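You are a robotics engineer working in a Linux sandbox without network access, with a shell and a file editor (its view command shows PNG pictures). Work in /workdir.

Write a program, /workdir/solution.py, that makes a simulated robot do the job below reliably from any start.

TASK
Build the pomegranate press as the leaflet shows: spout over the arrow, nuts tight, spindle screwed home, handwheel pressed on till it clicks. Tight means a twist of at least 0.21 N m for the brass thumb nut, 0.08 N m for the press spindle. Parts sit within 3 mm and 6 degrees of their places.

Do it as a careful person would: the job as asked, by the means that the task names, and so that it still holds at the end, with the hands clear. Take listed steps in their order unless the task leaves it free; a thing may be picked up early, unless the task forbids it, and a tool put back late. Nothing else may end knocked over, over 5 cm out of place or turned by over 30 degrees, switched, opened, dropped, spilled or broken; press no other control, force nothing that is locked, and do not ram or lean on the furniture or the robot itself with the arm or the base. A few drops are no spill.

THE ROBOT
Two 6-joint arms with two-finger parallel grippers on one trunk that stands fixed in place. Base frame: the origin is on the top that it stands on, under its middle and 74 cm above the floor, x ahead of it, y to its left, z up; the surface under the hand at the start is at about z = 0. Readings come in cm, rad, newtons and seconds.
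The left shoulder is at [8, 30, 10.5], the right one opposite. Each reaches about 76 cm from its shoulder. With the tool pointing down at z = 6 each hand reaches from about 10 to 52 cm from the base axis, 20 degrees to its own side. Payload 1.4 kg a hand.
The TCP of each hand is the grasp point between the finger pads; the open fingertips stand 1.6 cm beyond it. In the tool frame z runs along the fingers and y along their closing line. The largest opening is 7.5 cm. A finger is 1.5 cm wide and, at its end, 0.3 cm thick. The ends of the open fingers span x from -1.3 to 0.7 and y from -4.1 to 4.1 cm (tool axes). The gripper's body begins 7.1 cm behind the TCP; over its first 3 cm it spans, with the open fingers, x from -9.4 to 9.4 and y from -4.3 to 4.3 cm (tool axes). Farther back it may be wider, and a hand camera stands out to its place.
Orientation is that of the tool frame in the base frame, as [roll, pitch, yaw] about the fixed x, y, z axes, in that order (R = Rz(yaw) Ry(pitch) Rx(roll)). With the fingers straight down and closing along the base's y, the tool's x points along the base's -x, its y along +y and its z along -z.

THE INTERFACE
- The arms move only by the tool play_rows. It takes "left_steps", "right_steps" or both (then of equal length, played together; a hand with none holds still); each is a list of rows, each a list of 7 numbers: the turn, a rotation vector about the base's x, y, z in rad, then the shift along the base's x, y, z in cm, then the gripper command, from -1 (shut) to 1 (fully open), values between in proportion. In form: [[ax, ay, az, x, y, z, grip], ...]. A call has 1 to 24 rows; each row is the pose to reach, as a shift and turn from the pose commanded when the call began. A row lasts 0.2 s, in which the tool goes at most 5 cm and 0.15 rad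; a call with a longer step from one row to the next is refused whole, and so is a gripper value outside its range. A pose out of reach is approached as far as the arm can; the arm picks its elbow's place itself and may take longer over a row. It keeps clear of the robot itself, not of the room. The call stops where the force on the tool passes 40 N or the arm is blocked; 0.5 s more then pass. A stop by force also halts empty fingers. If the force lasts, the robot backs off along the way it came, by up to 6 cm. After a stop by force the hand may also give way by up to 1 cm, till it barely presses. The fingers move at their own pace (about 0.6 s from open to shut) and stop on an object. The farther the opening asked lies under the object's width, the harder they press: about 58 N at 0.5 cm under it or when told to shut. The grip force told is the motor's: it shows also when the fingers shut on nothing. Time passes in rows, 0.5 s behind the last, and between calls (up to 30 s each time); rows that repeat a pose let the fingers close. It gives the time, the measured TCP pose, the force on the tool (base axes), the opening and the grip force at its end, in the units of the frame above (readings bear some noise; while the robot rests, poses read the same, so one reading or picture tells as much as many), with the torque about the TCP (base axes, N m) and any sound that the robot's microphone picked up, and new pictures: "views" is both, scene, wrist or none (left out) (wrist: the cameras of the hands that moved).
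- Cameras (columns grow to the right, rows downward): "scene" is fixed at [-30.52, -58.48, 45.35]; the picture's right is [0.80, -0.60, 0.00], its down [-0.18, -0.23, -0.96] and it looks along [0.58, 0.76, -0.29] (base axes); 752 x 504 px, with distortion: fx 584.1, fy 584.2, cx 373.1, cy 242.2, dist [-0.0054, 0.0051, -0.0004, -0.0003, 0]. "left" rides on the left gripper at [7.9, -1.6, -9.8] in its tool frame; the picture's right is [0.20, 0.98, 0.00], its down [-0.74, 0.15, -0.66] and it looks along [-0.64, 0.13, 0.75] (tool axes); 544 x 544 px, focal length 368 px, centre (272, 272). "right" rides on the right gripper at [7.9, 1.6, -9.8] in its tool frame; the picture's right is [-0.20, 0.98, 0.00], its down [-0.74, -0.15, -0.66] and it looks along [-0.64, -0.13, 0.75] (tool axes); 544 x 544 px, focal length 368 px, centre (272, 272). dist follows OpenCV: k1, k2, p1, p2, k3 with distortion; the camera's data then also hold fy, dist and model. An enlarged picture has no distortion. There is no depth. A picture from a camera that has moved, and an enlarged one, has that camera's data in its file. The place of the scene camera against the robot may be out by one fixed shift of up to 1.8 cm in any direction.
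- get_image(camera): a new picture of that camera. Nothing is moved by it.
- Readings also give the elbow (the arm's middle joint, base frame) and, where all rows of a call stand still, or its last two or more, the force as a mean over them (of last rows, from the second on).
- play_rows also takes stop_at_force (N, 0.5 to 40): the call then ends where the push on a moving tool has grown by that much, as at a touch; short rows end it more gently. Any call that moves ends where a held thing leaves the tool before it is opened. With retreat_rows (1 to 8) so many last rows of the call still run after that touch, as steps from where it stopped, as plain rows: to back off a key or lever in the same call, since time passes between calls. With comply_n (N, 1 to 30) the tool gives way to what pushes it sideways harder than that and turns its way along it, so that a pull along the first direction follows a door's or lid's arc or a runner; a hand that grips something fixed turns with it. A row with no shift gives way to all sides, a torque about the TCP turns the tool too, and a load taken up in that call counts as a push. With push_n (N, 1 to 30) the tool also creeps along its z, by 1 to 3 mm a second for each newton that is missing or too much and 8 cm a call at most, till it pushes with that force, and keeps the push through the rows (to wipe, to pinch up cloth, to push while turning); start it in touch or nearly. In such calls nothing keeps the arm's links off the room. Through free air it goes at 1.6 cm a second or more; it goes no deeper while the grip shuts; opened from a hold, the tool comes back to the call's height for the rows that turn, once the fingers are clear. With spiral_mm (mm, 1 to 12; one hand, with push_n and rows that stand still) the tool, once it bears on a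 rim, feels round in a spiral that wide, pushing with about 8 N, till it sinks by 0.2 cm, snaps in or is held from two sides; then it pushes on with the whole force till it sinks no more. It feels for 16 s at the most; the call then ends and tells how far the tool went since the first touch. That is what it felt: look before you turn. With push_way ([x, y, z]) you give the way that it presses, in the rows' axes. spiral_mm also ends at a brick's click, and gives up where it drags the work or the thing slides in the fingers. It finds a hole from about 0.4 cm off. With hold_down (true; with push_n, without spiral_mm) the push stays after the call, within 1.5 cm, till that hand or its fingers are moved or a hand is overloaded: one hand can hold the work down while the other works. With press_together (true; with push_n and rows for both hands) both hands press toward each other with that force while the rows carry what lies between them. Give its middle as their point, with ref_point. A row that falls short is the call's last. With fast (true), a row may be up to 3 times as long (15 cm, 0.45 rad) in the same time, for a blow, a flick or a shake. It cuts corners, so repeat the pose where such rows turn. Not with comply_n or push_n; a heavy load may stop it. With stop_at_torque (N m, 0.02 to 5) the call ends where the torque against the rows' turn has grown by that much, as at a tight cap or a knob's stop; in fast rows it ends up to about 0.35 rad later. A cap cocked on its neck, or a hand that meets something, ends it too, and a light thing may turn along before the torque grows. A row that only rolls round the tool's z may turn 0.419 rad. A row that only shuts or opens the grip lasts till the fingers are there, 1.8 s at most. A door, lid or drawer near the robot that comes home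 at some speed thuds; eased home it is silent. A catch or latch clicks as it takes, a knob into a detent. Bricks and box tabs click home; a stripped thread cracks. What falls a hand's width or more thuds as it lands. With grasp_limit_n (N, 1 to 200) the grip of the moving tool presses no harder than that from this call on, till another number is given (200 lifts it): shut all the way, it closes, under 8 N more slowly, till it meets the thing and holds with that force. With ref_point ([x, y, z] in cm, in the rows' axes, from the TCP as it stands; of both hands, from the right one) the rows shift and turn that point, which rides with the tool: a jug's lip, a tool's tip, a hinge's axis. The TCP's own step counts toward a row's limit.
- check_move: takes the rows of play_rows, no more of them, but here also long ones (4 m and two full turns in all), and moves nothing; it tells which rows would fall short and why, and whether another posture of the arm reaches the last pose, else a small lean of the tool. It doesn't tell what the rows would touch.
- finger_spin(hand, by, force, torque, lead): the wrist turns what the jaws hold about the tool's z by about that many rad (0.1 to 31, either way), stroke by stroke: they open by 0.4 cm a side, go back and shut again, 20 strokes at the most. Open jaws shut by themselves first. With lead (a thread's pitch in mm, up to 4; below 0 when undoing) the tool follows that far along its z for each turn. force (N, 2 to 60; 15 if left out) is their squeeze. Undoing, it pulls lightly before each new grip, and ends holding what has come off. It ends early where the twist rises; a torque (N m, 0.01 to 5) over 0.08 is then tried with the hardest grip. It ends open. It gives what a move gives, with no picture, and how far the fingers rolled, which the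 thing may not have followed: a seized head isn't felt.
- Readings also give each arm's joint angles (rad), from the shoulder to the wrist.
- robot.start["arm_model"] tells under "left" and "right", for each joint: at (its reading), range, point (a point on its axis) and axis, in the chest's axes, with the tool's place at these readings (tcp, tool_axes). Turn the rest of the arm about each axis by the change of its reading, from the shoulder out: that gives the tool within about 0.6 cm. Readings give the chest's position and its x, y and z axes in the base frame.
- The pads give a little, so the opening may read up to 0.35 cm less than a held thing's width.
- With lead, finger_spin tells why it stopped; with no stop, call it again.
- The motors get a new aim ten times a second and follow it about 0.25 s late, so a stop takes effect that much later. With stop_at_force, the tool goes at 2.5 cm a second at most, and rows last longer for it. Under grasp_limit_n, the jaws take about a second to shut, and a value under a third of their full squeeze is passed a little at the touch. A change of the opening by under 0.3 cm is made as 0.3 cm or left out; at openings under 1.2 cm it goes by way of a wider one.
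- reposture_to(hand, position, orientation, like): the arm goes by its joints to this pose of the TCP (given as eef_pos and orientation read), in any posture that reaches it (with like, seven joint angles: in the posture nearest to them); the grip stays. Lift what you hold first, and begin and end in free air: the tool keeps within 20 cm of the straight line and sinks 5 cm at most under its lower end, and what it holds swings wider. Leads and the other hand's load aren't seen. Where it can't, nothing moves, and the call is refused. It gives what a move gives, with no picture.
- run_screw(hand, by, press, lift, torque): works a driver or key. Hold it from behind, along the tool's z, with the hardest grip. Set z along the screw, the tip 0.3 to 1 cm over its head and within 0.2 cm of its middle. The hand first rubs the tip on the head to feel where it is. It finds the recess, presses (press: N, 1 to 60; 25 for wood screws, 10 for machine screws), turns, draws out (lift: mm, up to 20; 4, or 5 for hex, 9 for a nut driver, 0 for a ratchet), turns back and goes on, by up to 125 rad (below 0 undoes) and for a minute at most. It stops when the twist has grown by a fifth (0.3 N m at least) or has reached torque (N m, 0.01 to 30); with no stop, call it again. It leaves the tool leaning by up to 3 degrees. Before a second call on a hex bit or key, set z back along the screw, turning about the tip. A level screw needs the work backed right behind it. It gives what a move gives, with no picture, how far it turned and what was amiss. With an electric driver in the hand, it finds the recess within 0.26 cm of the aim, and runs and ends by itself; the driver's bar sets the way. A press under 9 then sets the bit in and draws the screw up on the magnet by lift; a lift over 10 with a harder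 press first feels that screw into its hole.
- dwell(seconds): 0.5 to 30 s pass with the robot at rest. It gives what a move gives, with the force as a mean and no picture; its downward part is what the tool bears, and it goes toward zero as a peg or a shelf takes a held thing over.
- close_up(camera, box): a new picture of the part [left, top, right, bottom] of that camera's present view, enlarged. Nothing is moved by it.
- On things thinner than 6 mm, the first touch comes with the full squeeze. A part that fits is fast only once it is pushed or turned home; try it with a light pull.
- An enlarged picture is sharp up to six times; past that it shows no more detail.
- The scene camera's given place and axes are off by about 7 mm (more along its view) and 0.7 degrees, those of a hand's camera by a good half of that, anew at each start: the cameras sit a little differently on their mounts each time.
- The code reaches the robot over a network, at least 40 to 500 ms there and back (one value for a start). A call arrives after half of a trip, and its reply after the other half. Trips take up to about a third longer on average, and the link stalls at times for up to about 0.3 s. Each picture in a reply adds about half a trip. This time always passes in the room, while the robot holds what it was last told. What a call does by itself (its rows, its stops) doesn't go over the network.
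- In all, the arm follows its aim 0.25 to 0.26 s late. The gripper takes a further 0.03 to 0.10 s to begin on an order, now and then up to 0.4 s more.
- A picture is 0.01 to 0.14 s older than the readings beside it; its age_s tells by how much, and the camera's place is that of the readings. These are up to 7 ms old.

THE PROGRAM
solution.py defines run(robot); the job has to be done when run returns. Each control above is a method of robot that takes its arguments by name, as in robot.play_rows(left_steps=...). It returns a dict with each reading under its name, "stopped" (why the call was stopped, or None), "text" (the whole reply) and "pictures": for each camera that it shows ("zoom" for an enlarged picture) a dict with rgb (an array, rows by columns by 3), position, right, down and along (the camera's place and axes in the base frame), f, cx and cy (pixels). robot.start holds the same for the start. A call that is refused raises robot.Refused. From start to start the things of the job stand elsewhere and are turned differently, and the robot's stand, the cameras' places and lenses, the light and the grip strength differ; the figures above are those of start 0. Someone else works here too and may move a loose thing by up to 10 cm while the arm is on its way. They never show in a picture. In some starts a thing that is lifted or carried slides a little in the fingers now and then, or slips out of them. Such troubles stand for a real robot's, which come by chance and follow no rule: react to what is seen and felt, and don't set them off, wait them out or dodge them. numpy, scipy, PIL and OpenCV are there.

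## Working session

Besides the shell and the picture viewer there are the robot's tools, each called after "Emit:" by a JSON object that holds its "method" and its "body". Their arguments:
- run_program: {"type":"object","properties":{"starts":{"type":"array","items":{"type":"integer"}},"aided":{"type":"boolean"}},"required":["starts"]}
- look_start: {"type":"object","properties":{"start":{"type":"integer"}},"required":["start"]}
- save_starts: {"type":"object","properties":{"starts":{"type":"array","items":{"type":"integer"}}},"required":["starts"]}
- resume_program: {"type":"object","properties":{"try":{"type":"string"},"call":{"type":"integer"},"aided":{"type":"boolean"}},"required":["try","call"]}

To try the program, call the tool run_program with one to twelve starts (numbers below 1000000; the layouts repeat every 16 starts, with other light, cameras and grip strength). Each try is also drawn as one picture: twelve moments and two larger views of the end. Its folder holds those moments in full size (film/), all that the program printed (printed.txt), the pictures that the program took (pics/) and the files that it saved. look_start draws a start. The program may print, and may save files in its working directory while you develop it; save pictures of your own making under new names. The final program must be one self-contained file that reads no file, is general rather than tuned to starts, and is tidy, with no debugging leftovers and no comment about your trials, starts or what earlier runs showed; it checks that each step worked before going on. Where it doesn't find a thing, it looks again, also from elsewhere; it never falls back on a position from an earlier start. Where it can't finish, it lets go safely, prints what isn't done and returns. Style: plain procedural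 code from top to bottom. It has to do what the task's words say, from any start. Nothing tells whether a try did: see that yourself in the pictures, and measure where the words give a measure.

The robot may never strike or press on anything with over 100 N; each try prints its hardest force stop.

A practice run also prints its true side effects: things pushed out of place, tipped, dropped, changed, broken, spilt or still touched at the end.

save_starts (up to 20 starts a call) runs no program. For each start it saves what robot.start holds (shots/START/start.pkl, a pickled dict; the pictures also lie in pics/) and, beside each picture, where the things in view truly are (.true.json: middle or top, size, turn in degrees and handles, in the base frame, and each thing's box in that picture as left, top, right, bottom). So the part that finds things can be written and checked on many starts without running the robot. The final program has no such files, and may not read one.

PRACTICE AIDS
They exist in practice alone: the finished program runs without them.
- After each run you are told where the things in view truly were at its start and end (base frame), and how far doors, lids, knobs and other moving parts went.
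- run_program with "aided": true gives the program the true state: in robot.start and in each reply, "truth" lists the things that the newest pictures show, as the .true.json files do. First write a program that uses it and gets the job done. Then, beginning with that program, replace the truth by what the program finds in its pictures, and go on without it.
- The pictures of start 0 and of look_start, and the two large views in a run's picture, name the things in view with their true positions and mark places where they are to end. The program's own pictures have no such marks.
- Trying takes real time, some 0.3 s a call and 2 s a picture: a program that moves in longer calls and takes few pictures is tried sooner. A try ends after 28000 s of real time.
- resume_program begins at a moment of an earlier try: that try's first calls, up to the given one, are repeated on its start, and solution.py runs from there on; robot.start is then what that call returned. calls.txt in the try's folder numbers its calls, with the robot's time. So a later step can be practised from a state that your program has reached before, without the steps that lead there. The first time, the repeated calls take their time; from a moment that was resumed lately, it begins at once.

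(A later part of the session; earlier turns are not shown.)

```bash
cd /workdir; cat src/1_geometry.py src/2_parts.py
```

```text
"""Builds the pomegranate press, step by step as its leaflet shows.

Every part is a small solid model whose edges are fitted to the pictures of the
hand cameras.  One Kalman filter holds the poses of the parts together with the
errors of the arms and of the camera mounts, so that each picture also corrects
the hand.  Lengths are in cm, angles in rad; poses are 4 x 4 matrices.
"""
import contextlib
import functools

import cv2
import numpy as np
from numpy.linalg import inv, norm
from scipy.sparse.csgraph import dijkstra
from scipy.spatial import ConvexHull
from scipy.spatial.distance import cdist
from scipy.spatial.transform import Rotation

DEG = np.pi / 180


# ---------------------------------------------------------------- poses

def turn(axis, angle):
    """A turn about x, y or z (0, 1, 2); the angle may be an array."""
    i, j = (axis + 1) % 3, (axis + 2) % 3
    pose = np.zeros(np.shape(angle) + (4, 4)) + np.eye(4)
    pose[..., i, i] = pose[..., j, j] = np.cos(angle)
    pose[..., j, i], pose[..., i, j] = np.sin(angle), -np.sin(angle)
    return pose


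def shift(x=0.0, y=0.0, z=0.0):
    """A shift; its parts may be arrays."""
    pose = np.zeros(np.shape(x + y + z) + (4, 4)) + np.eye(4)
    pose[..., 0, 3], pose[..., 1, 3], pose[..., 2, 3] = x, y, z
    return pose


def twist(six):
    """The pose of a rotation vector followed by a shift."""
    pose = shift(*six[3:])
    pose[:3, :3] = Rotation.from_rotvec(six[:3]).as_matrix()
    return pose


def untwist(pose):
    return np.concatenate([Rotation.from_matrix(pose[..., :3, :3]).as_rotvec(), pose[..., :3, 3]], -1)


def adjoint(pose):
    """Carries small twists from the pose's own frame into its parent's."""
    axes = pose[:3, :3]
    return np.block([[axes, np.zeros((3, 3))], [np.cross(pose[:3, 3], axes.T).T, axes]])


def carry(pose, points):
    return points @ np.swapaxes(pose[..., :3, :3], -1, -2) + pose[..., None, :3, 3]


def unit(vectors):
    return vectors / (norm(vectors, axis=-1, keepdims=True) + 1e-12)


def tilt_of(pose):
    return np.arccos(np.clip(pose[..., 2, 2], -1, 1))


# ---------------------------------------------------------------- the arms

SIDES = {"left": 1.0, "right": -1.0}
JOINT_LOW = np.array([-2.583, -1.536, 0.035, -1.536, 0.035, -2.059])
JOINT_HIGH = np.array([3.019, 2.059, 3.054, 1.536, 3.107, 2.059])
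UPPER_ARM, FOREARM, WRIST, HAND = 26.4, (24.5, 0, 6.0), 7.4, (4.4, 0, 16.63)
DOWN = turn(1, np.pi)
MOUNT = {"left": twist([-0.5995, -0.4878, 1.3024, 7.86, -1.625, -9.795]),
         "right": twist([-0.5147, -0.6324, 1.6887, 7.86, 1.625, -9.795])}


def links(side, joints):
    """Frames of the shoulder, the elbow, the forearm's end, the wrist and the tool."""
    sign, q = SIDES[side], np.moveaxis(joints, -1, 0)
    shoulder = shift(6, 30 * sign, 10.5) @ turn(2, -sign * q[0]) @ shift(2) @ turn(1, q[1])
    elbow = shoulder @ shift(z=UPPER_ARM) @ turn(1, q[2] - np.pi / 2)
    forearm = elbow @ shift(*FOREARM) @ turn(1, q[3] - np.pi / 2)
    wrist = forearm @ shift(z=-WRIST) @ turn(0, sign * (q[4] - np.pi / 2))
    return shoulder, elbow, forearm, wrist, wrist @ turn(2, sign * q[5]) @ DOWN @ shift(*HAND)


def forward(side, joints):
    return links(side, joints)[-1]


def inverse(side, tool):
    """Joint angles for tool poses; nan where they are out of reach."""
    sign = SIDES[side]
    x, y, z = np.moveaxis(tool[..., :3, 3] - tool[..., :3, :3] @ HAND - [6, 30 * sign, 10.5], -1, 0)
    swing = np.arctan2(y, x)
    axes = turn(2, -swing) @ tool @ DOWN
    pitch = np.arctan2(axes[..., 0, 2], axes[..., 2, 2])
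    out, up = np.hypot(x, y) - 2 + WRIST * np.sin(pitch), z + WRIST * np.cos(pitch)
    a, b, c = UPPER_ARM, norm(FOREARM), np.hypot(out, up)
    c = np.where((c < a + b + 0.3) & (c > 9) & (np.hypot(x, y) > 5), c.clip(max=a + b - 0.01), np.nan)
    shoulder = np.arctan2(out, up) - np.arccos((a * a + c * c - b * b) / (2 * a * c))
    elbow = np.pi - np.arccos((a * a + b * b - c * c) / (2 * a * b)) + np.arctan2(FOREARM[2], FOREARM[0])
    return np.stack([-sign * swing, shoulder, elbow, pitch + np.pi - shoulder - elbow,
                     np.pi / 2 - sign * np.arcsin(np.clip(axes[..., 1, 2], -1, 1)),
                     sign * np.arctan2(axes[..., 1, 0], axes[..., 1, 1])], -1)


def joint_room(joints):
    """How far the joints are from their nearest limit and the arm from its full stretch; below zero if out of reach."""
    room = np.minimum(joints - JOINT_LOW, JOINT_HIGH - joints) - [0.6, 0, 0, 0, 0.3, 0]
    bend = (joints[..., 2] - np.arctan2(FOREARM[2], FOREARM[0])).clip(0)
    return np.nan_to_num(np.minimum(room.min(-1), 0.8 * bend ** 2 - 0.015), nan=-1.0)


def tool_jacobian(side, joints):
    """The tool's twist, in its own frame, for each joint."""
    return untwist(inv(forward(side, joints)) @ forward(side, joints + 1e-5 * np.eye(6))).T / 1e-5


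# ---------------------------------------------------------------- the gripper's shape

# Cuts through a finger in the tool frame: z, back x, front x, thickness.
FINGER = np.array([[1.56, -0.5, 0.58, 0.27], [0.0, -1.78, 0.67, 0.47], [-1.36, -2.9, 0.74, 0.66],
                   [-3.27, -4.5, 0.79, 1.4], [-5.0, -7.3, 0.82, 2.2], [-5.7, -8.6, 0.82, 2.6],
                   [-7.1, -8.6, 0.82, 2.6]])


@functools.lru_cache(maxsize=None)
def hand_balls(side, opening):
    """Balls (x, y, z, radius) that fill the gripper and its camera."""
    balls = []
    for z in (1.42, 1.05, 0.65, 0.2, -0.3, -0.85, -1.6, -2.5, -3.5, -4.6, -6.1):
        back, front, thick = (np.interp(-z, -FINGER[:, 0], FINGER[:, k]) for k in (1, 2, 3))
        radius, count = thick / 2, int((front - back - thick) / (0.25 + thick * 0.6)) + 2
        balls += [(x, sign * (opening / 2 + radius), z, radius) for sign in (1, -1)
                  for x in np.linspace(back + radius, front - radius, count)]
    balls += [(x, y, -8.3, 1.8) for x in (-7.8, -5.5, -3.1, -0.8) for y in (-2.8, 0, 2.8)]
    balls += [(-4.4, 0, z, 3.7) for z in (-11.5, -14.0, -16.6)]
    balls += [(x, -0.2 * x * SIDES[side], z, r) for x, z, r in ((2.5, -12, 1.4), (5.5, -11.3, 1.4), (8.6, -10.6, 2.1))]
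    return np.array(balls)


@functools.lru_cache(maxsize=None)
def hand_hulls(opening):
    """The gripper as convex pieces, each given by its planes."""
    pieces = [[(x, sign * (opening / 2 + y), z) for z, back, front, thick in FINGER[cuts]
               for x in (back, front) for y in (0, thick)]
              for sign in (1, -1) for cuts in ([0, 1, 2], [2, 3], [3, 4, 6])]
    pieces.append([(x, y, z) for x in (-9.4, 0.2) for y in (-4.7, 4.7) for z in (-5.8, -24)])
    return [np.unique(ConvexHull(piece).equations.round(5), axis=0) for piece in pieces]


def hidden_by_hand(opening, eye, points):
    """Which points the gripper hides from the eye; all in the tool frame."""
    hidden = np.zeros(len(points), bool)
    for planes in hand_hulls(round(opening, 1)):
        rate = (points - eye) @ planes[:, :3].T + 1e-9
        meet = (0.1 - planes[:, :3] @ eye - planes[:, 3]) / rate
        hidden |= np.where(rate < 0, meet, 0).max(1).clip(0) < np.where(rate > 0, meet, 1).min(1).clip(max=1)
    return hidden


def finger_edges():
    """The outline of the wide open fingers as the hand's camera sees it: points and directions."""
    corners = np.array([[0.53, 0, 1.53], [0.59, 0.26, 1.57], [0.74, 0.66, -1.36], [0.8, 1.75, -4.1],
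                        [-0.49, 0, 1.51], [-1.75, 0, 0.04], [-3.1, 0.06, -1.62]]) + [0, 3.75, 0]
    rows = [np.r_[(corners[a] + t * (corners[b] - corners[a])) * mirror, (corners[b] - corners[a]) * mirror]
            for a, b, count in ((0, 1, 2), (1, 2, 10), (2, 3, 14), (0, 4, 3), (4, 5, 8), (5, 6, 6))
            for t in (np.arange(count) + 0.5) / count for mirror in ([1, 1, 1], [1, -1, 1])]
    return np.c_[rows, np.ones(len(rows))]


# ---------------------------------------------------------------- solids

def slab(half_x, half_y, corner, low, high, hole=0.0, at=np.eye(4), edges="tbs", solid=True, bevel=0.04):
    """An upright prism with round corners and perhaps a round hole.

    edges names what shows in a picture: t top, b bottom, s sides, T and B the
    hole's top and bottom, c the top as the rim of a cut-out.
    """
    return dict(half=(half_x, half_y), corner=corner, low=low, high=high, hole=hole, at=at, edges=edges,
                solid=solid, bevel=bevel, middle=(at @ [0, 0, (low + high) / 2, 1])[:3],
                radius=norm([np.hypot(half_x - corner, half_y - corner) + corner, (high - low) / 2]))


def disc(radius, low, high, **more):
    return slab(radius, radius, radius, low, high, **more)


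def slab_distance(piece, points):
    """Signed distance of points, given in the slab's frame."""
    x, y, z = points[..., 0], points[..., 1], points[..., 2]
    u, v = np.abs(x) - piece["half"][0] + piece["corner"], np.abs(y) - piece["half"][1] + piece["corner"]
    flat = np.hypot(u.clip(0), v.clip(0)) + np.maximum(u, v).clip(max=0) - piece["corner"]
    if piece["hole"]:
        flat = np.maximum(flat, piece["hole"] - np.hypot(x, y))
    flat, tall = flat + piece["bevel"], np.maximum(piece["low"] - z, z - piece["high"]) + piece["bevel"]
    return np.hypot(flat.clip(0), tall.clip(0)) + np.maximum(flat, tall).clip(max=0) - piece["bevel"]


@functools.lru_cache(maxsize=None)
def outline(half_x, half_y, corner, step):
    """Points round a rectangle with round corners, with their outward normals."""
    points, normals = [], []
    for k, signs in enumerate(((1, 1), (-1, 1), (-1, -1), (1, -1))):
        centre = np.multiply(signs, (half_x - corner, half_y - corner))
        count = max(int(corner * np.pi / 2 / step + 0.7), 3 * (corner >= min(half_x, half_y)))
        for angle in (k + (np.arange(count) + 0.5) / max(count, 1)) * np.pi / 2:
            normals.append(np.array([np.cos(angle), np.sin(angle)]))
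            points.append(centre + corner * normals[-1])
        normal = np.array([np.cos((k + 1) * np.pi / 2), np.sin((k + 1) * np.pi / 2)])
        length = 2 * ((half_x, half_y)[k % 2] - corner)
        count = int(length / step + 0.7)
        for way in (np.arange(count) + 0.5) / max(count, 1) * length:
            normals.append(normal)
            points.append(centre + corner * normal + way * np.array([-normal[1], normal[0]]))
    return np.pad(np.reshape(points, (-1, 2)), ((0, 0), (0, 1))), np.pad(np.reshape(normals, (-1, 2)), ((0, 0), (0, 1)))


def slab_edges(piece, eye, step):
    """Edge samples that face the eye: point, direction and weight (outlines count more than creases)."""
    rows, corner, up = [np.zeros((0, 7))], piece["corner"], np.array([0.0, 0, 1])
    for letter in piece["edges"].replace("s", ""):
        size = (piece["hole"],) * 3 if letter in "TB" else (*piece["half"], corner)
        points, wall = outline(*size, step)
        face = -up if letter in "bB" else up
        points = points + up * piece["low" if letter in "bB" else "high"]
        wall = wall if letter in "tb" else -wall
        along, view = np.cross(wall, face), unit(eye - points)
        least, most = np.sort([(view * wall).sum(1), view @ face], axis=0)
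        out = unit(np.cross(along, view))
        out *= np.sign((out * (wall + face)).sum(1))[:, None]
        out[least > 0] = unit(wall + face)[least > 0]
        crease = 0.35 * (least > 0.08) if letter in "tb" else 0.7
        weight = np.where(least > 0, crease * (piece["bevel"] < 0.3), most > 0)
        rows.append(np.c_[points + piece["bevel"] * (out - wall - face), along, weight][weight > 0])
    if "s" in piece["edges"]:
        count = max(1, int((piece["high"] - piece["low"]) / step + 0.3))
        heights = np.interp(np.arange(count) + 0.5, (0, count), (piece["low"], piece["high"]))
        for signs in np.array([(1, 1), (-1, 1), (-1, -1), (1, -1)]):
            centre = signs * np.subtract(piece["half"], corner)
            view = eye[:2] - centre
            angles = np.arctan2(view[1], view[0]) + np.array([1, -1]) * np.arccos(min(1, corner / norm(view)))
            lines = [(out, 1.0) for out in np.c_[np.cos(angles), np.sin(angles)]
                     if min(out * signs) >= 0 and norm(view) > corner]
            if corner < min(0.2, *piece["half"]) and min(view * signs) > 0.15 * norm(view):
                lines.append((unit(signs), 0.35))
            rows += [np.c_[np.tile(centre + corner * out, (count, 1)), heights, np.tile([0, 0, 1, weight], (count, 1))]
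                     for out, weight in lines]
    return np.vstack(rows)


def hidden_by(solids, eye, points, grow):
    """Which points the slabs, grown a little, hide from the eye; all in the model's frame."""
    hidden = np.zeros(len(points), bool)
    for piece in solids:
        if piece["solid"] and len(points):
            frame = inv(piece["at"])
            start = carry(frame, eye[None])[0]
            rays, pad = carry(frame, points) - start + 1e-9, max(grow, 0)
            box = np.array([[-piece["half"][0], -piece["half"][1], piece["low"]], [*piece["half"], piece["high"]]])
            meet = (box[:, None] + [[[-pad]], [[pad]]] - start) / rays
            first = meet.min(0).max(1).clip(0)
            last = np.minimum(meet.max(0).min(1), 1 - (3 * pad + 0.02) / norm(rays, axis=1))
            near = np.flatnonzero((first < last) & ~hidden)
            ways = first[near, None] + (last - first)[near, None] * np.linspace(0.02, 0.98, 16)
            hidden[near] = slab_distance(piece, start + ways[..., None] * rays[near, None]).min(1) < grow
    return hidden


def model_edges(solids, eye, step):
    """The edge samples of a model that the eye sees; all in the model's frame."""
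    step, rows = 1.25 ** round(np.log(step) / np.log(1.25)), []
    for piece in solids:
        edges = slab_edges(piece, carry(inv(piece["at"]), eye[None])[0], step)
        rows.append(np.c_[carry(piece["at"], edges[:, :3]), edges[:, 3:6] @ piece["at"][:3, :3].T, edges[:, 6]])
    edges = np.vstack(rows)
    return edges[~hidden_by(solids, eye, edges[:, :3], -0.03)]


def model_balls(solids):
    """Balls (x, y, z, radius) that line a model's surface."""
    balls = []
    for piece in solids:
        if piece["solid"]:
            radius = min(*piece["half"], (piece["high"] - piece["low"]) / 2, 0.6)
            points, normals = outline(*piece["half"], piece["corner"], 1.2)
            low, high = piece["low"] + radius, piece["high"] - radius
            for z in np.linspace(low, high, int((high - low) / 1.2 + 1.7)):
                balls.append(np.c_[carry(piece["at"], points - radius * normals + [0, 0, z]), np.full(len(points), radius)])
    return np.vstack(balls)


# ---------------------------------------------------------------- the parts

ROUND = 24      # a round part looks the same after any turn; it is planned in this many steps
# Ranges of log(red / green), log(green / blue) and log(green) against the gripper's grey.
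RED, BLACK = [(0.45, 1.5), (-0.3, 0.2), (-1.0, 0.7)], [(-0.17, 0.15), (-0.2, 0.15), (-1.1, 0.35)]
STEEL, BRASS = [(-0.35, 0.17), (-0.2, 0.15), (-0.1, 1.8)], [(0.0, 0.6), (0.75, 1.7), (-0.4, 1.8)]
WHITE, BRIGHT_STEEL = [(-0.15, 0.25), (-0.15, 0.35), (0.3, 3)], [(-0.35, 0.22), (-0.2, 0.25), (-0.1, 1.8)]
PAPER = [(-0.1, 0.08), (-0.12, 0.14), (0.25, 3)]
OAK, PINE = [(0.1, 0.65), (0.18, 0.72), (-0.6, 0.9)], [(-0.02, 0.28), (0.1, 0.45), (0.15, 1.6)]


def kind_of(solids, colour, folds=1, two_ended=False, rests=(), perch=0.03, share=0.5, merit=0.63, painted=None):
    """A model with the turns about z that leave it alike (folds), the ways in which it can lie besides
    standing, how high it may perch on other things, the share of its edges that a picture has to show, the
    merit that a fresh find needs, and how many of its solids have the colour."""
    balls = model_balls(solids) if colour else np.zeros((1, 4))
    middle = (balls[:, :3].min(0) + balls[:, :3].max(0)) / 2
    alike = turn(2, np.arange(folds) * 2 * np.pi / folds)
    if two_ended:
        alike = np.vstack([alike, alike @ shift(z=2 * middle[2]) @ DOWN])
    return dict(solids=solids, colour=colour, folds=folds, alike=alike, rests=[np.eye(4), *rests], perch=perch,
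                share=share, merit=merit, balls=balls, skin=model_balls(solids[:painted])[:, :3] if colour else None,
                middle=middle, radius=(norm(balls[:, :3] - middle, axis=1) + balls[:, 3]).max())


def lying(height, tilt, along):
    """The pose of a part that is tipped over by tilt, with the point along its axis at this height."""
    return shift(z=height) @ turn(0, tilt * DEG) @ shift(z=-along)


def cut_out(half_x, half_y, corner, top, at):
    return slab(half_x, half_y, corner, top - 0.5, top, at=at, edges="c", solid=False, bevel=0)


def moved_by(solids, pose):
    return [dict(piece, at=pose @ piece["at"], middle=carry(pose, piece["middle"][None])[0]) for piece in solids]


POSTS = [shift(-9.2), shift(9.2)]
SLOTS = [turn(2, k * np.pi / 4) @ shift(y=4.4) for k in range(8)]
RACK_PLACES = [shift(x, y, 0.5) for x in (-6.75, -2.25, 2.25, 6.75) for y in (-2.4, 2.4)]
BLOCK_PLACES = [shift(0.6, y, 2.5) for y in (-2, 2)]
KINDS = {
    "base": kind_of([slab(11, 7.5, 2, 2.8, 4, bevel=0.15), slab(10.6, 7.1, 1.8, 0, 3, edges="")] + [piece for at in POSTS for piece in (
        disc(1.1, 3.9, 5.2, at=at, edges=""), disc(0.75, 5.2, 16, at=at, edges="ts"),
        disc(0.4, 16, 19.6, at=at, edges="ts", bevel=0.1))]
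                    + [slab(0.6, 0.3, 0.05, 4, 4.8, at=at @ shift(y=3.05), edges="") for at in SLOTS[1::2]], RED, 2, painted=1),
    "pan": kind_of([disc(7, 0, 2.15, hole=6.72, edges="tbsT"), disc(6.9, 0, 0.3, edges=""),
                    disc(0.55, 7, 9.4, at=shift(z=0.85) @ turn(0, np.pi / 2), edges="ts")]
                   + [slab(0.4, 0.35, 0.05, 0, 1.4, at=at @ shift(y=1.9), edges="") for at in SLOTS[1::2]], STEEL),
    "floor": kind_of([disc(5.7, 0, 1.65, hole=3.35, edges=""), disc(3.5, 0, 0.4, edges=""),
                      disc(5.7, 0, 1.75, hole=3.35, edges="tbsT", bevel=0.08, solid=False)]
                     + [cut_out(1.48, 0.43, 0.02, 1.65, at) for at in SLOTS], BLACK, 8),
    "stave": kind_of([slab(1.45, 0.385, 0.06, 0, 7.5, bevel=0.06)], OAK, 2, True, [lying(0.39, 90, 3.75)], perch=0.1),
    "hoop": kind_of([disc(5.56, 0, 1.8, hole=5.25, bevel=0.08), disc(5.5, 1.45, 1.8, hole=4.07, edges="T")], STEEL, ROUND),
    "plunger": kind_of([disc(3.85, 0, 1.3, bevel=0.1), disc(1.1, 1.3, 8.27, edges="ts")], PINE, ROUND,
                       rests=[lying(2.6, 111.5, 3.8)]),
    "bar": kind_of([slab(10.9, 1.7, 1.56, 0, 1.57, bevel=0.1), cut_out(0.65, 0.65, 0.65, 1.57, shift())]
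                   + [cut_out(0.49, 0.49, 0.49, 1.57, at) for at in POSTS], RED, 2),
    "washer": kind_of([disc(1.2, 0, 0.25, hole=0.43, edges="tbT")], STEEL, ROUND, True),
    "nut": kind_of([disc(1.38, 0.64, 2, hole=0.4, edges="tbsT"), disc(0.96, 0, 0.66, hole=0.4, edges="bsB")], BRASS, ROUND,
                   rests=[lying(1.38, 90, 1.2), lying(0, 180, 2), lying(1.44, 58, 1.2)], perch=0.1),
    "spindle": kind_of([disc(0.54, 0, 4.4, edges="bs", bevel=0.12), disc(1.38, 4.4, 6), disc(0.5, 6, 7, edges="ts", bevel=0.08)],
                       BRIGHT_STEEL, ROUND, rests=[lying(1.2, 80, 3.7)], perch=0.1, share=0.45, merit=0.57),
    "wheel": kind_of([disc(3.56, 0, 0.86, hole=2.63, edges="tbTB", bevel=0.42), disc(2.8, 0.2, 0.7, edges=""),
                      disc(1.2, 0, 2.36, edges="ts", bevel=0.3)], BLACK, ROUND, merit=0.79),
    "rack": kind_of([slab(9.5, 4, 1.05, 0, 1.9)], PINE, 2),
    "block": kind_of([slab(8.5, 4, 0.6, 0, 1.72), cut_out(0.68, 0.68, 0.68, 1.72, shift(5.75))]
                     + [slab(2, 0.3, 0.05, -0.8, 0, at=at, edges="") for at in BLOCK_PLACES], PINE),
    # What stands round the kit: its leaflet, the other kit's housing, and the room (wall, other leaflet, counter).
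    "leaflet": kind_of([slab(21.2, 16, 0.05, -0.3, 0, at=turn(0, 61.5 * DEG) @ shift(y=16), edges="t")]
                       + [slab(21, 2, 0.1, 0, 1.8 * y - 4, at=shift(y=y), edges="") for y in (5, 9, 13, 17)], PAPER, painted=1),
    "housing": kind_of([slab(7.3, 8.2, 1.2, 0, 9.7)], WHITE, 2),
    "wall": kind_of([slab(110, 3, 0.1, 0, 70, at=shift(y=3), edges=""),
                     slab(25, 16, 0.1, -3, 0, at=shift(78, -20.5) @ turn(0, 61.5 * DEG) @ shift(y=16), edges=""),
                     slab(20, 42, 0.1, -1, 3, at=shift(-63.3, -42), edges=""),
                     slab(10, 42, 0.1, 3, 20, at=shift(-73.3, -42), edges="")], None),
}
for holder, part, places, colour in (("rack", "stave", RACK_PLACES, OAK), ("block", "washer", BLOCK_PLACES, PINE)):
    KINDS["full " + holder] = kind_of(KINDS[holder]["solids"] + [piece for place in places for piece in moved_by(
        KINDS[part]["solids"], place)], colour, KINDS[holder]["folds"])


def pinches(places, width, pitches, depths, free=35):
    """Ways to grip a part: rows of tool pose in the part's frame, width between the pads, and cost.

    At each place the pads close along y.  The tool is pitched about that line, at little cost up to free
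    degrees, and the place lies depth beyond the TCP.
    """
    return [(place @ turn(1, -pitch * DEG) @ DOWN @ shift(0.35 - 0.3 * depth, 0, -depth), width,
             0.25 * (pitch / free) ** 2 + 1.2 * (depth - depths[0]) + cost)
            for place, cost in places for pitch in pitches for depth in depths]


def round_the_wall(radius, height, angles):
    """Places on a round wall, set so that it meets the middle of the pads and is not turned by them."""
    return [(turn(2, angle * DEG) @ shift(0, radius, height) @ turn(2, flip) @ shift(-0.3), 0)
            for angle in angles for flip in (0, np.pi)]


STEEP, ALL_ROUND = range(-40, 71, 10), range(-150, 151, 10)
GRASPS = {
    "pan": pinches(round_the_wall(6.86, 1.5, range(0, 360, 15)), 0.35, range(-45, 46, 15), (0.6, 0.9), 20),
    "floor": pinches(round_the_wall(4.5, 1.25, (0, 22.5)), 2.45, range(-40, 41, 10), (1.0, 1.25), 20),
    "stave": pinches([(shift(z=6.8), 0)], 0.77, STEEP, (0.5, 0.8, 1.1), 25)
             + pinches([(shift(z=6.5) @ turn(2, np.pi / 2), 1.5)], 2.9, ALL_ROUND, (0.8, 1.3), 70),
    "hoop": pinches(round_the_wall(4.78, 1.55, (0,)), 1.6, range(-40, 41, 10), (0.3, 0.6), 20),
    "plunger": pinches([(shift(z=z), 0) for z in (7.2, 6.2, 5.2)], 2.2, range(-110, 111, 10), (0.3, 0.8)),
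    "bar": pinches([(shift(x, 0, 0.95), (x / 2.5) ** 2) for x in range(-6, 7)], 3.4, range(-60, 61, 10), (0.65, 0.9), 50),
    "washer": pinches([(shift(z=0.125), 0)], 2.4, STEEP, (1.0, 1.2, 1.35)),
    "nut": pinches([(shift(z=1.35), 0)], 2.76, ALL_ROUND, (0.6, 0.9), 50)
           + pinches([(shift(z=1.05), 1)], 2.76, [*range(-170, -109, 10), *range(110, 181, 10)], (1.0, 1.2), 90)
           + pinches([(shift(z=1) @ turn(0, sign * np.pi / 2), 3) for sign in (1, -1)], 2.0, (0,), (0.7, 1.1)),
    "spindle": pinches([(shift(z=5.2), 0)], 2.8, ALL_ROUND, (0.5, 0.9, 1.2), 50)
               + pinches([(shift(z=z), 4 - z / 2) for z in (3.4, 2.2, 1.0)], 1.2, ALL_ROUND, (1.1, 1.35), 50),
    "wheel": pinches([(shift(z=1.75), 0)], 2.4, STEEP, (0.85, 1.05, 1.25)),
}


def fitting(entry, rise, lift=3.0, drop=0.0, guided=False):
    """How a part goes in: from this high over its place it meets others, the hand comes from rise above and has
    lifted it by lift, and it is let go drop above its place.  A guided part goes on a pin or into a bore.

    within is how far from its place a picture may show it.
    """
    return dict(entry=entry, rise=rise, lift=lift, drop=drop, guided=guided, within=0.45 if guided or entry > 5 else 0.28)


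FITTINGS = {"pan": fitting(0.7, 5), "floor": fitting(1.8, 5), "stave": fitting(1.35, 9, 9), "hoop": fitting(1.5, 3.5),
            "plunger": fitting(6.5, 8.5, 5), "bar": fitting(3.6, 4.8), "washer": fitting(1.9, 3.2, drop=0.7, guided=True),
            "nut": fitting(0.95, 2.5, guided=True), "spindle": fitting(1.87, 3.2, guided=True),
            "wheel": fitting(0.8, 2.5, guided=True)}
# A thread's pitch, the way from its start to its seat, and the twist (N m) that it is tightened with.
THREADS = {"nut": dict(pitch=0.125, way=0.7, twist=0.38), "spindle": dict(pitch=0.175, way=1.0, twist=0.2)}
```

```bash
cd /workdir; cat src/4_vision.py
```

```text
# ---------------------------------------------------------------- edges in pictures

def project(shot, points):
    """Pixels of points that are given in the camera's frame."""
    return points[..., :2] * (shot["f"] / points[..., 2:].clip(1)) + shot["centre"]


def edge_geometry(shot, view, edges):
    """Pixels and normals of edge samples, and how the pixels move with a twist of the model."""
    points = carry(view, edges[:, :3])
    depth = points[:, 2:].clip(1)
    rates = (view[:2, :3] - (points[:, :2] / depth)[:, :, None] * view[2, :3]) * (shot["f"] / depth)[:, :, None]
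    normals = unit(np.einsum("nij,nj->ni", rates, edges[:, 3:6]))[:, ::-1] * [1, -1]
    return project(shot, points), normals, np.concatenate([np.cross(edges[:, None, :3], rates), rates], 2)


def edge_maps(shot, blur):
    """For twelve directions, how surely an edge runs near each pixel; a low middle value where nothing is seen."""
    maps = shot["maps"]
    if not maps:
        level = cv2.blur(shot["image"][..., :1], (7, 7))[..., None] + 25
        across, down = (cv2.Sobel(shot["image"], -1, *order, scale=0.125) / level for order in ((1, 0), (0, 1)))
        xx, yy, xy = (across * across).sum(2), (down * down).sum(2), (across * down).sum(2)
        power = np.array([(xx - yy) * float(np.cos(angle)) + xy * float(2 * np.sin(angle)) - (xx + yy) / 2
                          for angle in np.arange(12) * np.pi / 6]).clip(0)
        maps["raw"] = power / (power + 0.025 ** 2) * shot["open"]
    if blur not in maps:
        kernel = cv2.getStructuringElement(cv2.MORPH_ELLIPSE, (blur | 1, blur | 1))
        maps[blur] = np.array([np.where(shot["open"], cv2.GaussianBlur(cv2.dilate(one, kernel), (0, 0), blur / 2), 0.3)
                               for one in maps["raw"]])
    return maps[blur]


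def edge_score(shot, pixels, normals, weights, blur):
    """How well each set of pixels lies on edges with these normals."""
    maps = edge_maps(shot, blur)
    bins = np.rint(np.arctan2(normals[:, 1], normals[:, 0]) * 12 / np.pi).astype(np.int32) % 12
    pixels = (pixels + 0.5).astype(np.int32).clip(0, len(maps[0]) - 1)
    return maps.ravel()[(bins * len(maps[0]) + pixels[..., 1]) * len(maps[0]) + pixels[..., 0]] @ (weights / weights.sum())


def nearest_edges(shot, pixels, normals, reach):
    """How far along each normal the nearest clear edge lies, and its contrast."""
    ways = np.arange(-reach - 1, reach + 1.01, 0.5)
    line = pixels[:, None] + ways[:, None] * normals[:, None]
    colours = sum(cv2.remap(shot["image"], (line + aside * normals[:, None, ::-1] * [1, -1]).astype(np.float32), None,
                            cv2.INTER_LINEAR, borderMode=cv2.BORDER_REPLICATE) for aside in (-1.5, 0, 1.5)) / 3
    slope = norm(colours[:, 2:] - colours[:, :-2], axis=2) / (colours[..., 0].mean(1, keepdims=True) + 25)
    before, middle, after = slope[:, :-2], slope[:, 1:-1], slope[:, 2:]
    peaks = middle * ((middle >= before) & (middle > after))
    best = np.arange(len(pixels)), np.argmax(np.sqrt(peaks) * np.exp(-0.5 * np.square(ways[2:-2] / (0.6 * reach))), 1)
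    bend = np.minimum(before[best] - 2 * middle[best] + after[best], -1e-6)
    return ways[2:-2][best[1]] + 0.25 * ((before[best] - after[best]) / bend).clip(-1, 1), peaks[best]


def search_pose(shot, view, edges, root):
    """Tries many twists of a model (root times unit normal numbers) and narrows down on the best one."""
    edges = edges[np.linspace(0, len(edges) - 1, min(len(edges), 160)).astype(int)]
    pixels, normals, motion = edge_geometry(shot, view, edges)
    _, sizes, ways = np.linalg.svd((motion @ root).reshape(-1, 6) / np.sqrt(len(edges)), full_matrices=False)
    if sizes[0] < 1.0:
        return np.zeros(6)
    sizes, ways, random = sizes[sizes > 0.25], ways[sizes > 0.25], WORLD["random"]
    motion = (motion @ root @ ways.T).reshape(-1, len(sizes)).astype(np.float32)
    tries = random.normal(0, 1.2, (int(np.clip(100 * sizes[0] * sizes[:3].mean(), 500, 5000)), len(sizes)))
    for blur in [blur for blur in (8, 8, 4, 4, 2, 2, 1, 1) if blur <= max(2, 1.5 * sizes[0])]:
        moved = pixels.astype(np.float32) + (tries.astype(np.float32) @ motion.T).reshape(len(tries), -1, 2)
        scores = edge_score(shot, moved, normals, edges[:, 6], blur) - 0.005 * np.square(tries).sum(1)
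        best = tries[np.argsort(-scores)[:max(12, len(tries) // 40)]]
        tries = np.vstack([best, best.repeat(20, 0) + random.normal(0, np.minimum(0.6 * blur / sizes, 0.7), (20 * len(best), len(sizes)))])
    return tries[0] @ ways


def match(shot, view, cov, edges_from):
    """Fits a model's edges to a picture.

    view carries the model into the camera's frame and cov is the covariance of
    that pose.  Gives the twist found, the edges' information on it, the share
    of the edges that were there, and their number; None if too little is in view.
    """
    edges = edges_from(view)
    if edges[:, 6].sum() < 10:
        return None
    values, vectors = np.linalg.eigh(cov)
    root = vectors * np.sqrt(values.clip(0))
    guess = search_pose(shot, view, edges, root)
    for stage, reach in enumerate((3.5, 3, 2, 2, 2)):
        moved = view @ twist(root @ guess)
        edges = edges_from(moved) if stage == 0 and guess.any() else edges
        if edges[:, 6].sum() < 10:
            return None
        pixels, normals, motion = edge_geometry(shot, moved, edges)
        offsets, contrast = nearest_edges(shot, pixels, normals, reach)
        rates = np.einsum("ni,nij->nj", normals, motion)
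        weights = edges[:, 6] * np.square((contrast / 0.06).clip(0, 1) / (1 + np.square(offsets / (0.35 * reach)))) / 0.6 ** 2
        information = rates.T * weights @ rates
        pull = rates.T @ (weights * offsets) + information @ root @ guess
        guess = np.linalg.solve(np.eye(6) + root.T @ information @ root, root.T @ pull)
    there = (contrast / 0.035).clip(0, 1) ** 2 * (np.abs(offsets) < 1.0)
    return dict(twist=root @ guess, information=information, pull=pull, surprise=norm(guess), pixels=pixels,
                share=there @ edges[:, 6] / edges[:, 6].sum(), count=edges[:, 6].sum(), there=there)


# ---------------------------------------------------------------- the filter

def camera_of(shot):
    return tool_at(shot["side"], shot["joints"]) @ ARMS[shot["side"]]["mount"]


def fade_wobble(side, kept):
    """Keeps only a share of what is known of a hand's wobble."""
    arm, own = ARMS[side], slice(ARMS[side]["first"] + 6, ARMS[side]["first"] + 12)
    arm["wobble"] = arm["wobble"] * kept
    WORLD["cov"][own] *= kept
    WORLD["cov"][:, own] *= kept
    WORLD["cov"][own, own] += np.diag((1 - kept ** 2) * WOBBLE ** 2)


def take_shot(side):
    """Takes a picture with a hand's camera.  The hand's wobble fades with the way gone since the last one."""
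    arm, picture = ARMS[side], WORLD["robot"].get_image(camera=side)["pictures"][side]
    place = shift(*(picture["position"] - arm["origin"]))
    place[:3, :3] = Rotation.from_matrix(np.transpose([picture[key] for key in ("right", "down", "along")])).as_matrix()
    joints = inverse(side, place @ inv(MOUNT[side]))
    arm["joints"] = joints if joint_room(joints) > -0.5 else arm["joints"]
    fade_wobble(side, np.exp(-(norm(arm["joints"] - arm["seen_at"]) / 0.8) ** 1.5 - 0.04))
    arm["seen_at"] = arm["joints"]
    colours = cv2.GaussianBlur(picture["rgb"].astype(np.float32), (0, 0), 0.7)
    shot = dict(side=side, joints=arm["joints"], opening=arm["opening"], f=picture["f"], maps={}, colours=colours,
                centre=np.array([picture["cx"], picture["cy"]]) - 0.5, open=np.ones(colours.shape[:2], bool),
                image=cv2.transform(colours, np.array([[1 / 3, 1 / 3, 1 / 3], [2, -2, 0], [0, 1.5, -1.5]])))
    if arm["opening"] > 7.4 and not arm["load"] and arm.setdefault("finger_fits", 0) < 6:
        fit_fingers(shot)
    grid = np.stack(np.meshgrid(*[np.arange(1.5, len(colours), 4)] * 2), -1).reshape(-1, 2)
    rays = carry(arm["mount"], np.c_[(grid - shot["centre"]) / shot["f"], np.ones(len(grid))] * 30)
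    covered = hidden_by_hand(arm["opening"], arm["mount"][:3, 3], rays).reshape(len(colours) // 4, -1).repeat(4, 0).repeat(4, 1)
    shot.update(open=np.pad(~covered[2:-2, 2:-2], 2), maps={}, grey=np.log(np.median(colours[covered], 0) + 5))
    for thing in THINGS:
        if not thing["hand"] and not thing["fixed"] and thing["kind"] != "base":
            loosen(thing, spread_of(thing["pose"], 0, 0.1, 0.01, 0))
    return shot


def hand_rates(side, joints):
    """The tool's twist in its own frame for each of the filter's unknowns."""
    arm, rates = ARMS[side], np.zeros((6, len(WORLD["cov"])))
    rates[:, arm["first"]:arm["first"] + 12] = np.c_[tool_jacobian(side, joints + arm["offsets"]), np.eye(6)]
    return rates


def view_rates(shot, thing):
    """A thing's twist against the camera for each of the filter's unknowns."""
    side, pose = shot["side"], pose_of(thing)
    rates = own_rates(thing["first"]) - adjoint(inv(pose) @ camera_of(shot)) @ own_rates(ARMS[side]["first"] + 12)
    rates -= adjoint(inv(pose) @ tool_at(side, shot["joints"])) @ hand_rates(side, shot["joints"])
    if thing["hand"]:
        rates += adjoint(inv(thing["pose"])) @ hand_rates(thing["hand"], ARMS[thing["hand"]]["joints"])
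    return rates


def update(rates, information, pull, blur=0.015):
    """Takes a measurement of a twist into the filter; blur (cm) stands for what the models miss."""
    damping = inv(np.eye(6) + information @ np.diag(np.repeat([blur / 10, blur], 3) ** 2))
    information, pull, cov = damping @ information, damping @ pull, WORLD["cov"]
    gain = cov @ rates.T @ inv(np.eye(6) + information @ rates @ cov @ rates.T)
    change, cov = gain @ pull, cov - gain @ information @ rates @ cov
    WORLD["cov"] = (cov + cov.T) / 2
    for arm in ARMS.values():
        offsets, wobble, mount = change[arm["first"]:arm["first"] + 18].reshape(3, 6)
        arm.update(offsets=arm["offsets"] + offsets, wobble=arm["wobble"] + wobble, mount=arm["mount"] @ twist(mount))
    for thing in THINGS:
        thing["pose"] = thing["pose"] @ twist(change[thing["first"]:thing["first"] + 6])


def fit_fingers(shot):
    """Finds the camera's place on the hand from the outline of the open fingers."""
    arm, edges = ARMS[shot["side"]], finger_edges()
    rates = -adjoint(arm["mount"]) @ own_rates(arm["first"] + 12)
    fit = match(shot, inv(arm["mount"]), rates @ WORLD["cov"] @ rates.T, lambda view: edges)
    note("fingers", shot["side"], fit["share"], fit["surprise"])  #DBG
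    if fit["share"] > 0.7:
        update(rates, fit["information"], fit["pull"])
        arm["finger_fits"] += 1


def seen_by(shot, points, skip=None):
    """Which points (camera frame) lie in the picture with no finger and no known thing before them."""
    camera, pixels = camera_of(shot), project(shot, points)
    seen = (pixels > 4).all(1) & (pixels < len(shot["image"]) - 5).all(1) & (points[:, 2] > 3)
    mount = ARMS[shot["side"]]["mount"]
    seen[seen] = ~hidden_by_hand(shot["opening"], mount[:3, 3], carry(mount, points[seen]))
    for other in THINGS:
        if other is not skip and not other["lost"] and seen.any():
            frame, kind = inv(pose_of(other)) @ camera, KINDS[other["kind"]]
            middle = carry(inv(frame), kind["middle"][None])[0]
            if kind["radius"] > 20 or norm(np.cross(unit(points[seen]), middle), axis=1).min() < kind["radius"] + 0.2:
                seen[seen] = ~hidden_by(kind["solids"], frame[:3, 3], carry(frame, points[seen]), 0.08)
    return seen


def edges_in_view(shot, kind, view, skip=None):
    middle = carry(view, KINDS[kind]["middle"][None])[0]
    if np.abs(middle[:2]).max() > 0.75 * middle[2] + 1.3 * KINDS[kind]["radius"]:
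        return np.zeros((0, 7))
    step = min(5.5 * norm(middle) / shot["f"], KINDS[kind]["radius"] / 7)
    edges = model_edges(KINDS[kind]["solids"], inv(view)[:3, 3], step)
    return edges[seen_by(shot, carry(view, edges[:, :3]), skip)]


def tints(shot, points):
    """The colours at points (camera frame), judged against the grey of the gripper."""
    columns, rows = np.moveaxis(np.rint(project(shot, points)).astype(int).clip(0, len(shot["colours"]) - 1), -1, 0)
    red, green, blue = np.moveaxis(np.log(shot["colours"][rows, columns] + 5) - shot["grey"], -1, 0)
    return np.stack([red - green, green - blue, green], -1), shot["open"][rows, columns]


def has_colour(kind, colours):
    low, high = np.transpose(KINDS[kind]["colour"])
    return ((colours > low) & (colours < high)).all(-1)


def colour_fits(shot, kind, view, skip=None):
    """Whether a model's pixels have its colour."""
    points = carry(view, KINDS[kind]["skin"])
    points = points[seen_by(shot, points - 0.7 * unit(points), skip)]
    WORLD["colour"] = np.median(tints(shot, points)[0], 0) if len(points) else None  #DBG
    return len(points) > 0 and has_colour(kind, np.median(tints(shot, points)[0], 0))


def fit_thing(shot, thing, extra=0, patient=True):
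    """Fits one thing and, if it is there, takes it into the filter.  None if it is out of view.

    extra is a covariance by which it may have moved unseen; a little more is granted where it shows clearly.
    """
    rates, view = view_rates(shot, thing), inv(camera_of(shot)) @ pose_of(thing)
    free = np.array([1, 1, KINDS[thing["kind"]]["folds"] != ROUND, 1, 1, 1])
    cov = rates @ WORLD["cov"] @ rates.T + extra * np.outer(free, free)
    fit = match(shot, view, cov, lambda view: edges_in_view(shot, thing["kind"], view, thing))
    if fit is None:
        return None
    if patient and fit["share"] > 0.6 + 3 / fit["count"] and fit["surprise"] > 5.5:
        return fit_thing(shot, thing, extra + spread_of(thing["pose"], 1.5, 1.5, 0.1, 0.1), False)
    there = bool(fit["share"] > KINDS[thing["kind"]]["share"] + 3 / fit["count"] and fit["surprise"] < 5.5)
    if there and np.trace(cov[3:, 3:]) > 0.5 and not (thing["hand"] and fit["share"] > 0.8):
        there = bool(colour_fits(shot, thing["kind"], view @ twist(fit["twist"]), thing))
    shot.setdefault("fits", []).append((thing["kind"], there, fit))  #DBG
    if there:
        loosen(thing, extra * np.ones((6, 6)))
        update(rates, fit["information"], fit["pull"])
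    if there or fit["count"] > 30:
        thing["misses"] = 0 if there else thing["misses"] + 1
    return there


def observe(side, focus=None, extra=0):
    """Takes a picture and fits all that it shows, the surest things first.

    The shot tells whether the thing in focus, which may have moved by extra, was there.
    """
    shot = take_shot(side)
    others = [thing for thing in THINGS if thing is not focus and not thing["lost"] and not thing["fixed"]
              and thing["hand"] in (None, side)]
    for thing in sorted(others, key=lambda thing: (thing["kind"] != "base", -KINDS[thing["kind"]]["radius"])):
        if fit_thing(shot, thing) is False and thing["kind"] == "base" and thing["misses"] == 2:
            jostle(2, 0.4)
            fit_thing(shot, thing)
    shot["there"] = focus and fit_thing(shot, focus, extra)
    show(shot)  #DBG
    return shot


# ---------------------------------------------------------------- finding things

def candidates(shot, kind, rest, around, within):
    """Poses in which a kind of thing, resting in this way, would explain edges of the picture; the best first."""
    camera, model, found = inv(camera_of(shot)), KINDS[kind], [np.zeros((0, 5))]
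    folds = model["folds"] if abs(rest[2, 2]) > 0.99 else 1
    cells = np.stack(np.meshgrid(np.arange(-10, 75, 9.0), np.arange(-65, 110, 9.0), 0.0), -1).reshape(-1, 3)
    local = carry(camera, cells + [0, 0, model["middle"][2] / 2])
    cells = cells[(np.abs(local[:, :2]).max(1) < 0.74 * local[:, 2] + 4) & (local[:, 1] < 0.45 * local[:, 2] + 4)
                  & (norm(local, axis=1) < 62) & (norm(cells[:, :2] - around[:2], axis=1) < within + 6)]
    from_above = model_edges(model["solids"], inv(rest) @ [0.01, 0.02, 60, 1] @ np.eye(4, 3), model["radius"] / 6)
    for cell in cells:
        pixel = norm(carry(camera, cell[None])) / shot["f"]
        blur = 8 if model["radius"] / pixel > 45 else 4
        ways = np.arange(-4.5, 4.5, 0.85 * blur * pixel)
        moves = np.stack(np.meshgrid(ways, ways, 0.0), -1).reshape(-1, 3)
        steps = (moves @ camera[:3, :3].T).astype(np.float32)
        turns = 1 if folds == ROUND or kind == "pan" else int(2 * np.pi / folds * model["radius"] / pixel / (1.5 * blur)) + 1
        yaws, scores = np.arange(turns) * 2 * np.pi / folds / turns, []
        for view in camera @ shift(*cell) @ turn(2, yaws) @ rest:
            edges = model_edges(model["solids"], inv(view)[:3, 3], model["radius"] / 6) if turns == 1 else from_above
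            points, normals = carry(view, edges[:, :3]).astype(np.float32), edge_geometry(shot, view, edges)[1]
            scores.append(edge_score(shot, project(shot, points + steps[:, None]), normals, edges[:, 6], blur))
        found.append(np.c_[cell + moves, np.max(scores, 0), yaws[np.argmax(scores, 0)]][np.max(scores, 0) > 0.4])
    found, poses, skin = np.vstack(found), [], model["skin"][::len(model["skin"]) // 30 + 1]
    colours, seen = tints(shot, carry(camera @ shift(*found[:, :3].T) @ turn(2, found[:, 4]) @ rest, skin))
    found[:, 3] += 0.4 * ((has_colour(kind, colours) & seen).sum(1) / (seen.sum(1) + 1)).clip(max=0.6)
    while len(found) and len(poses) < 40:
        x, y, _, _, yaw = found[np.argmax(found[:, 3])]
        poses.append(shift(x, y) @ turn(2, yaw) @ rest)
        found = found[norm(found[:, :2] - [x, y], axis=1) > 1.3]
    return poses


def could_lie(thing, pose):
    """Whether a thing in this pose would rest on something, and not inside the robot or a known thing."""
    balls = KINDS[thing["kind"]]["balls"]
    centres = carry(pose, balls[:, :3])[:, None]
    gaps = np.min([gaps_to(solids, at, centres, np.zeros(1)) for solids, at in obstacles([thing])], 0)
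    return (gaps - balls[:, 3] < -0.35).mean() < 0.12 and (np.minimum(gaps, centres[:, 0, 2]) - balls[:, 3]).min() < 0.45


def lookalikes(shot, kind, pose):
    """Other poses in which a part would look much the same; for the pan, the one in which its spout shows."""
    if kind == "full rack":
        return pose @ shift(np.array([-4.5, 4.5]))
    if kind != "pan":
        angles = [-15, 0, 15] if kind == "floor" else [180] if KINDS[kind]["folds"] == 1 else []
        return shift(*pose[:3, 3]) @ turn(2, np.array(angles) * DEG) @ shift(*-pose[:3, 3]) @ pose
    poses, scores = pose @ turn(2, np.arange(0, 360, 2) * DEG), []
    for view in inv(camera_of(shot)) @ poses:
        edges = model_edges(KINDS[kind]["solids"], inv(view)[:3, 3], 0.3)
        edges = edges[norm(edges[:, :2], axis=1) > 7.2]
        colours = tints(shot, carry(view, np.array([[0, -7.8, 1], [0, -8.4, 1], [0, -9, 1]])))[0]
        scores.append(len(edges) > 10 and edge_score(shot, *edge_geometry(shot, view, edges)[:2], edges[:, 6], 2)
                      + 0.2 * has_colour(kind, colours).mean())
    note("spout", max(scores), np.sort(scores)[-10])  #DBG
    return [poses[np.argmax(scores)]] if max(scores) > 0.72 else []


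def ways_to_lie(kind, rests, place):
    """Poses of a part with its middle over a place, for these rests and in steps of 45 degrees as far as they differ."""
    model, poses = KINDS[kind], []
    for rest in rests:
        count = 8 if model["folds"] == ROUND and abs(rest[2, 2]) < 0.99 else max(8 // model["folds"], 1)
        poses += list(shift(*place) @ turn(2, np.arange(count) * 45 * DEG) @ shift(*-middle_of(kind, rest)[:2]) @ rest)
    return poses


def try_pose(shot, thing, pose, askew=False):
    """Fits a thing near a guessed pose, in which it may lie askew on something.

    Gives the merit of the fit, the guess with its covariance, and the fit.
    """
    kind, model = thing["kind"], KINDS[thing["kind"]]
    guess = pose, spread_of(pose, 8 if askew else 1.5 * (abs(pose[2, 2]) < 0.99), 30, 5, 0.8 if askew else model["perch"])
    set_pose(thing, *guess)
    thing["lost"] = True
    rates, view = view_rates(shot, thing), inv(camera_of(shot)) @ pose
    cov = rates @ WORLD["cov"] @ rates.T
    drift = np.vstack([np.cross(np.eye(3), model["middle"]), np.eye(3)])
    sight = np.cross(unit(inv(view)[:3, 3] - model["middle"]), drift).T
    pinned = np.vstack([sight / 0.4, np.r_[pose[2, :3], 0, 0, 0] * model["radius"] / 0.6])
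    cov = cov - cov @ pinned.T @ inv(np.eye(4) + pinned @ cov @ pinned.T) @ pinned @ cov
    fit = match(shot, view, cov, lambda view: edges_in_view(shot, kind, view))
    if not fit or not colour_fits(shot, kind, view @ twist(fit["twist"])) or not could_lie(thing, pose @ twist(fit["twist"])):
        return 0, guess, fit
    whole = model_edges(model["solids"], inv(view)[:3, 3], min(5.5 * norm(view[:3, 3]) / shot["f"], model["radius"] / 7))
    merit = fit["share"] - 0.4 * max(0, 0.8 - fit["count"] / whole[:, 6].sum()) - 2 / fit["count"] - 0.003 * fit["surprise"] ** 2
    CANDS.append((len(LOG), kind, pose @ twist(fit["twist"]), merit, fit["share"], fit["count"], WORLD["colour"]))  #DBG
    return merit - 0.03 * askew, guess, fit


def merit_of(trial):
    return trial[0]


def found_by(trial):
    return trial[1][0] @ twist(trial[2]["twist"])


def detect(shot, thing, rests, around=np.zeros(2), within=200):
    """Looks for a lost thing in a picture; gives the merit of the find, or 0."""
    kind, camera, tried = thing["kind"], inv(camera_of(shot)), [(0, None, None)]
    for rest in rests:
        poses = [pose for pose in candidates(shot, kind, rest, around, within) if colour_fits(shot, kind, camera @ pose)
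                 and not any(name == kind and norm(place - middle_of(kind, pose)) < 2.5 for name, place in WORLD["decoys"])]
        tried += [try_pose(shot, thing, pose) for pose in poses[:4]]
    best, askew = max(tried, key=merit_of), False
    if kind == "nut" and 0.35 < merit_of(best) < 0.9:       # its outline is much the same however it lies
        place = *middle_of(kind, found_by(best))[:2], max(bottom_of(kind, found_by(best)), 0)
        tried += [try_pose(shot, thing, other) for other in ways_to_lie(kind, KINDS[kind]["rests"], place)]
        best = max(tried, key=merit_of)
    if thing["strayed"] and 0.35 < merit_of(best) < 0.85:
        tilted = max([try_pose(shot, thing, found_by(one), True) for one in sorted(tried, key=merit_of)[-3:] if merit_of(one)],
                     key=merit_of)
        askew = merit_of(tilted) > max(merit_of(best) + 0.05, 0.55)
        best = tilted if askew else best
    if merit_of(best) > 0.4:
        tried = [try_pose(shot, thing, other, askew) for other in lookalikes(shot, kind, found_by(best))]
        best = max(tried + [(0, None, None) if kind == "pan" else best], key=merit_of)
    merit, guess, fit = best
    note("detect", kind, merit, askew, guess is not None and found_by(best)[:3, 3]) if merit > 0.5 else None  #DBG
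    if merit < KINDS[kind]["merit"]:
        return 0
    set_pose(thing, *guess)
    update(view_rates(shot, thing), fit["information"], fit["pull"])
    shot.setdefault("fits", []).append((kind, True, fit))  #DBG
    show(shot)  #DBG
    return merit
```

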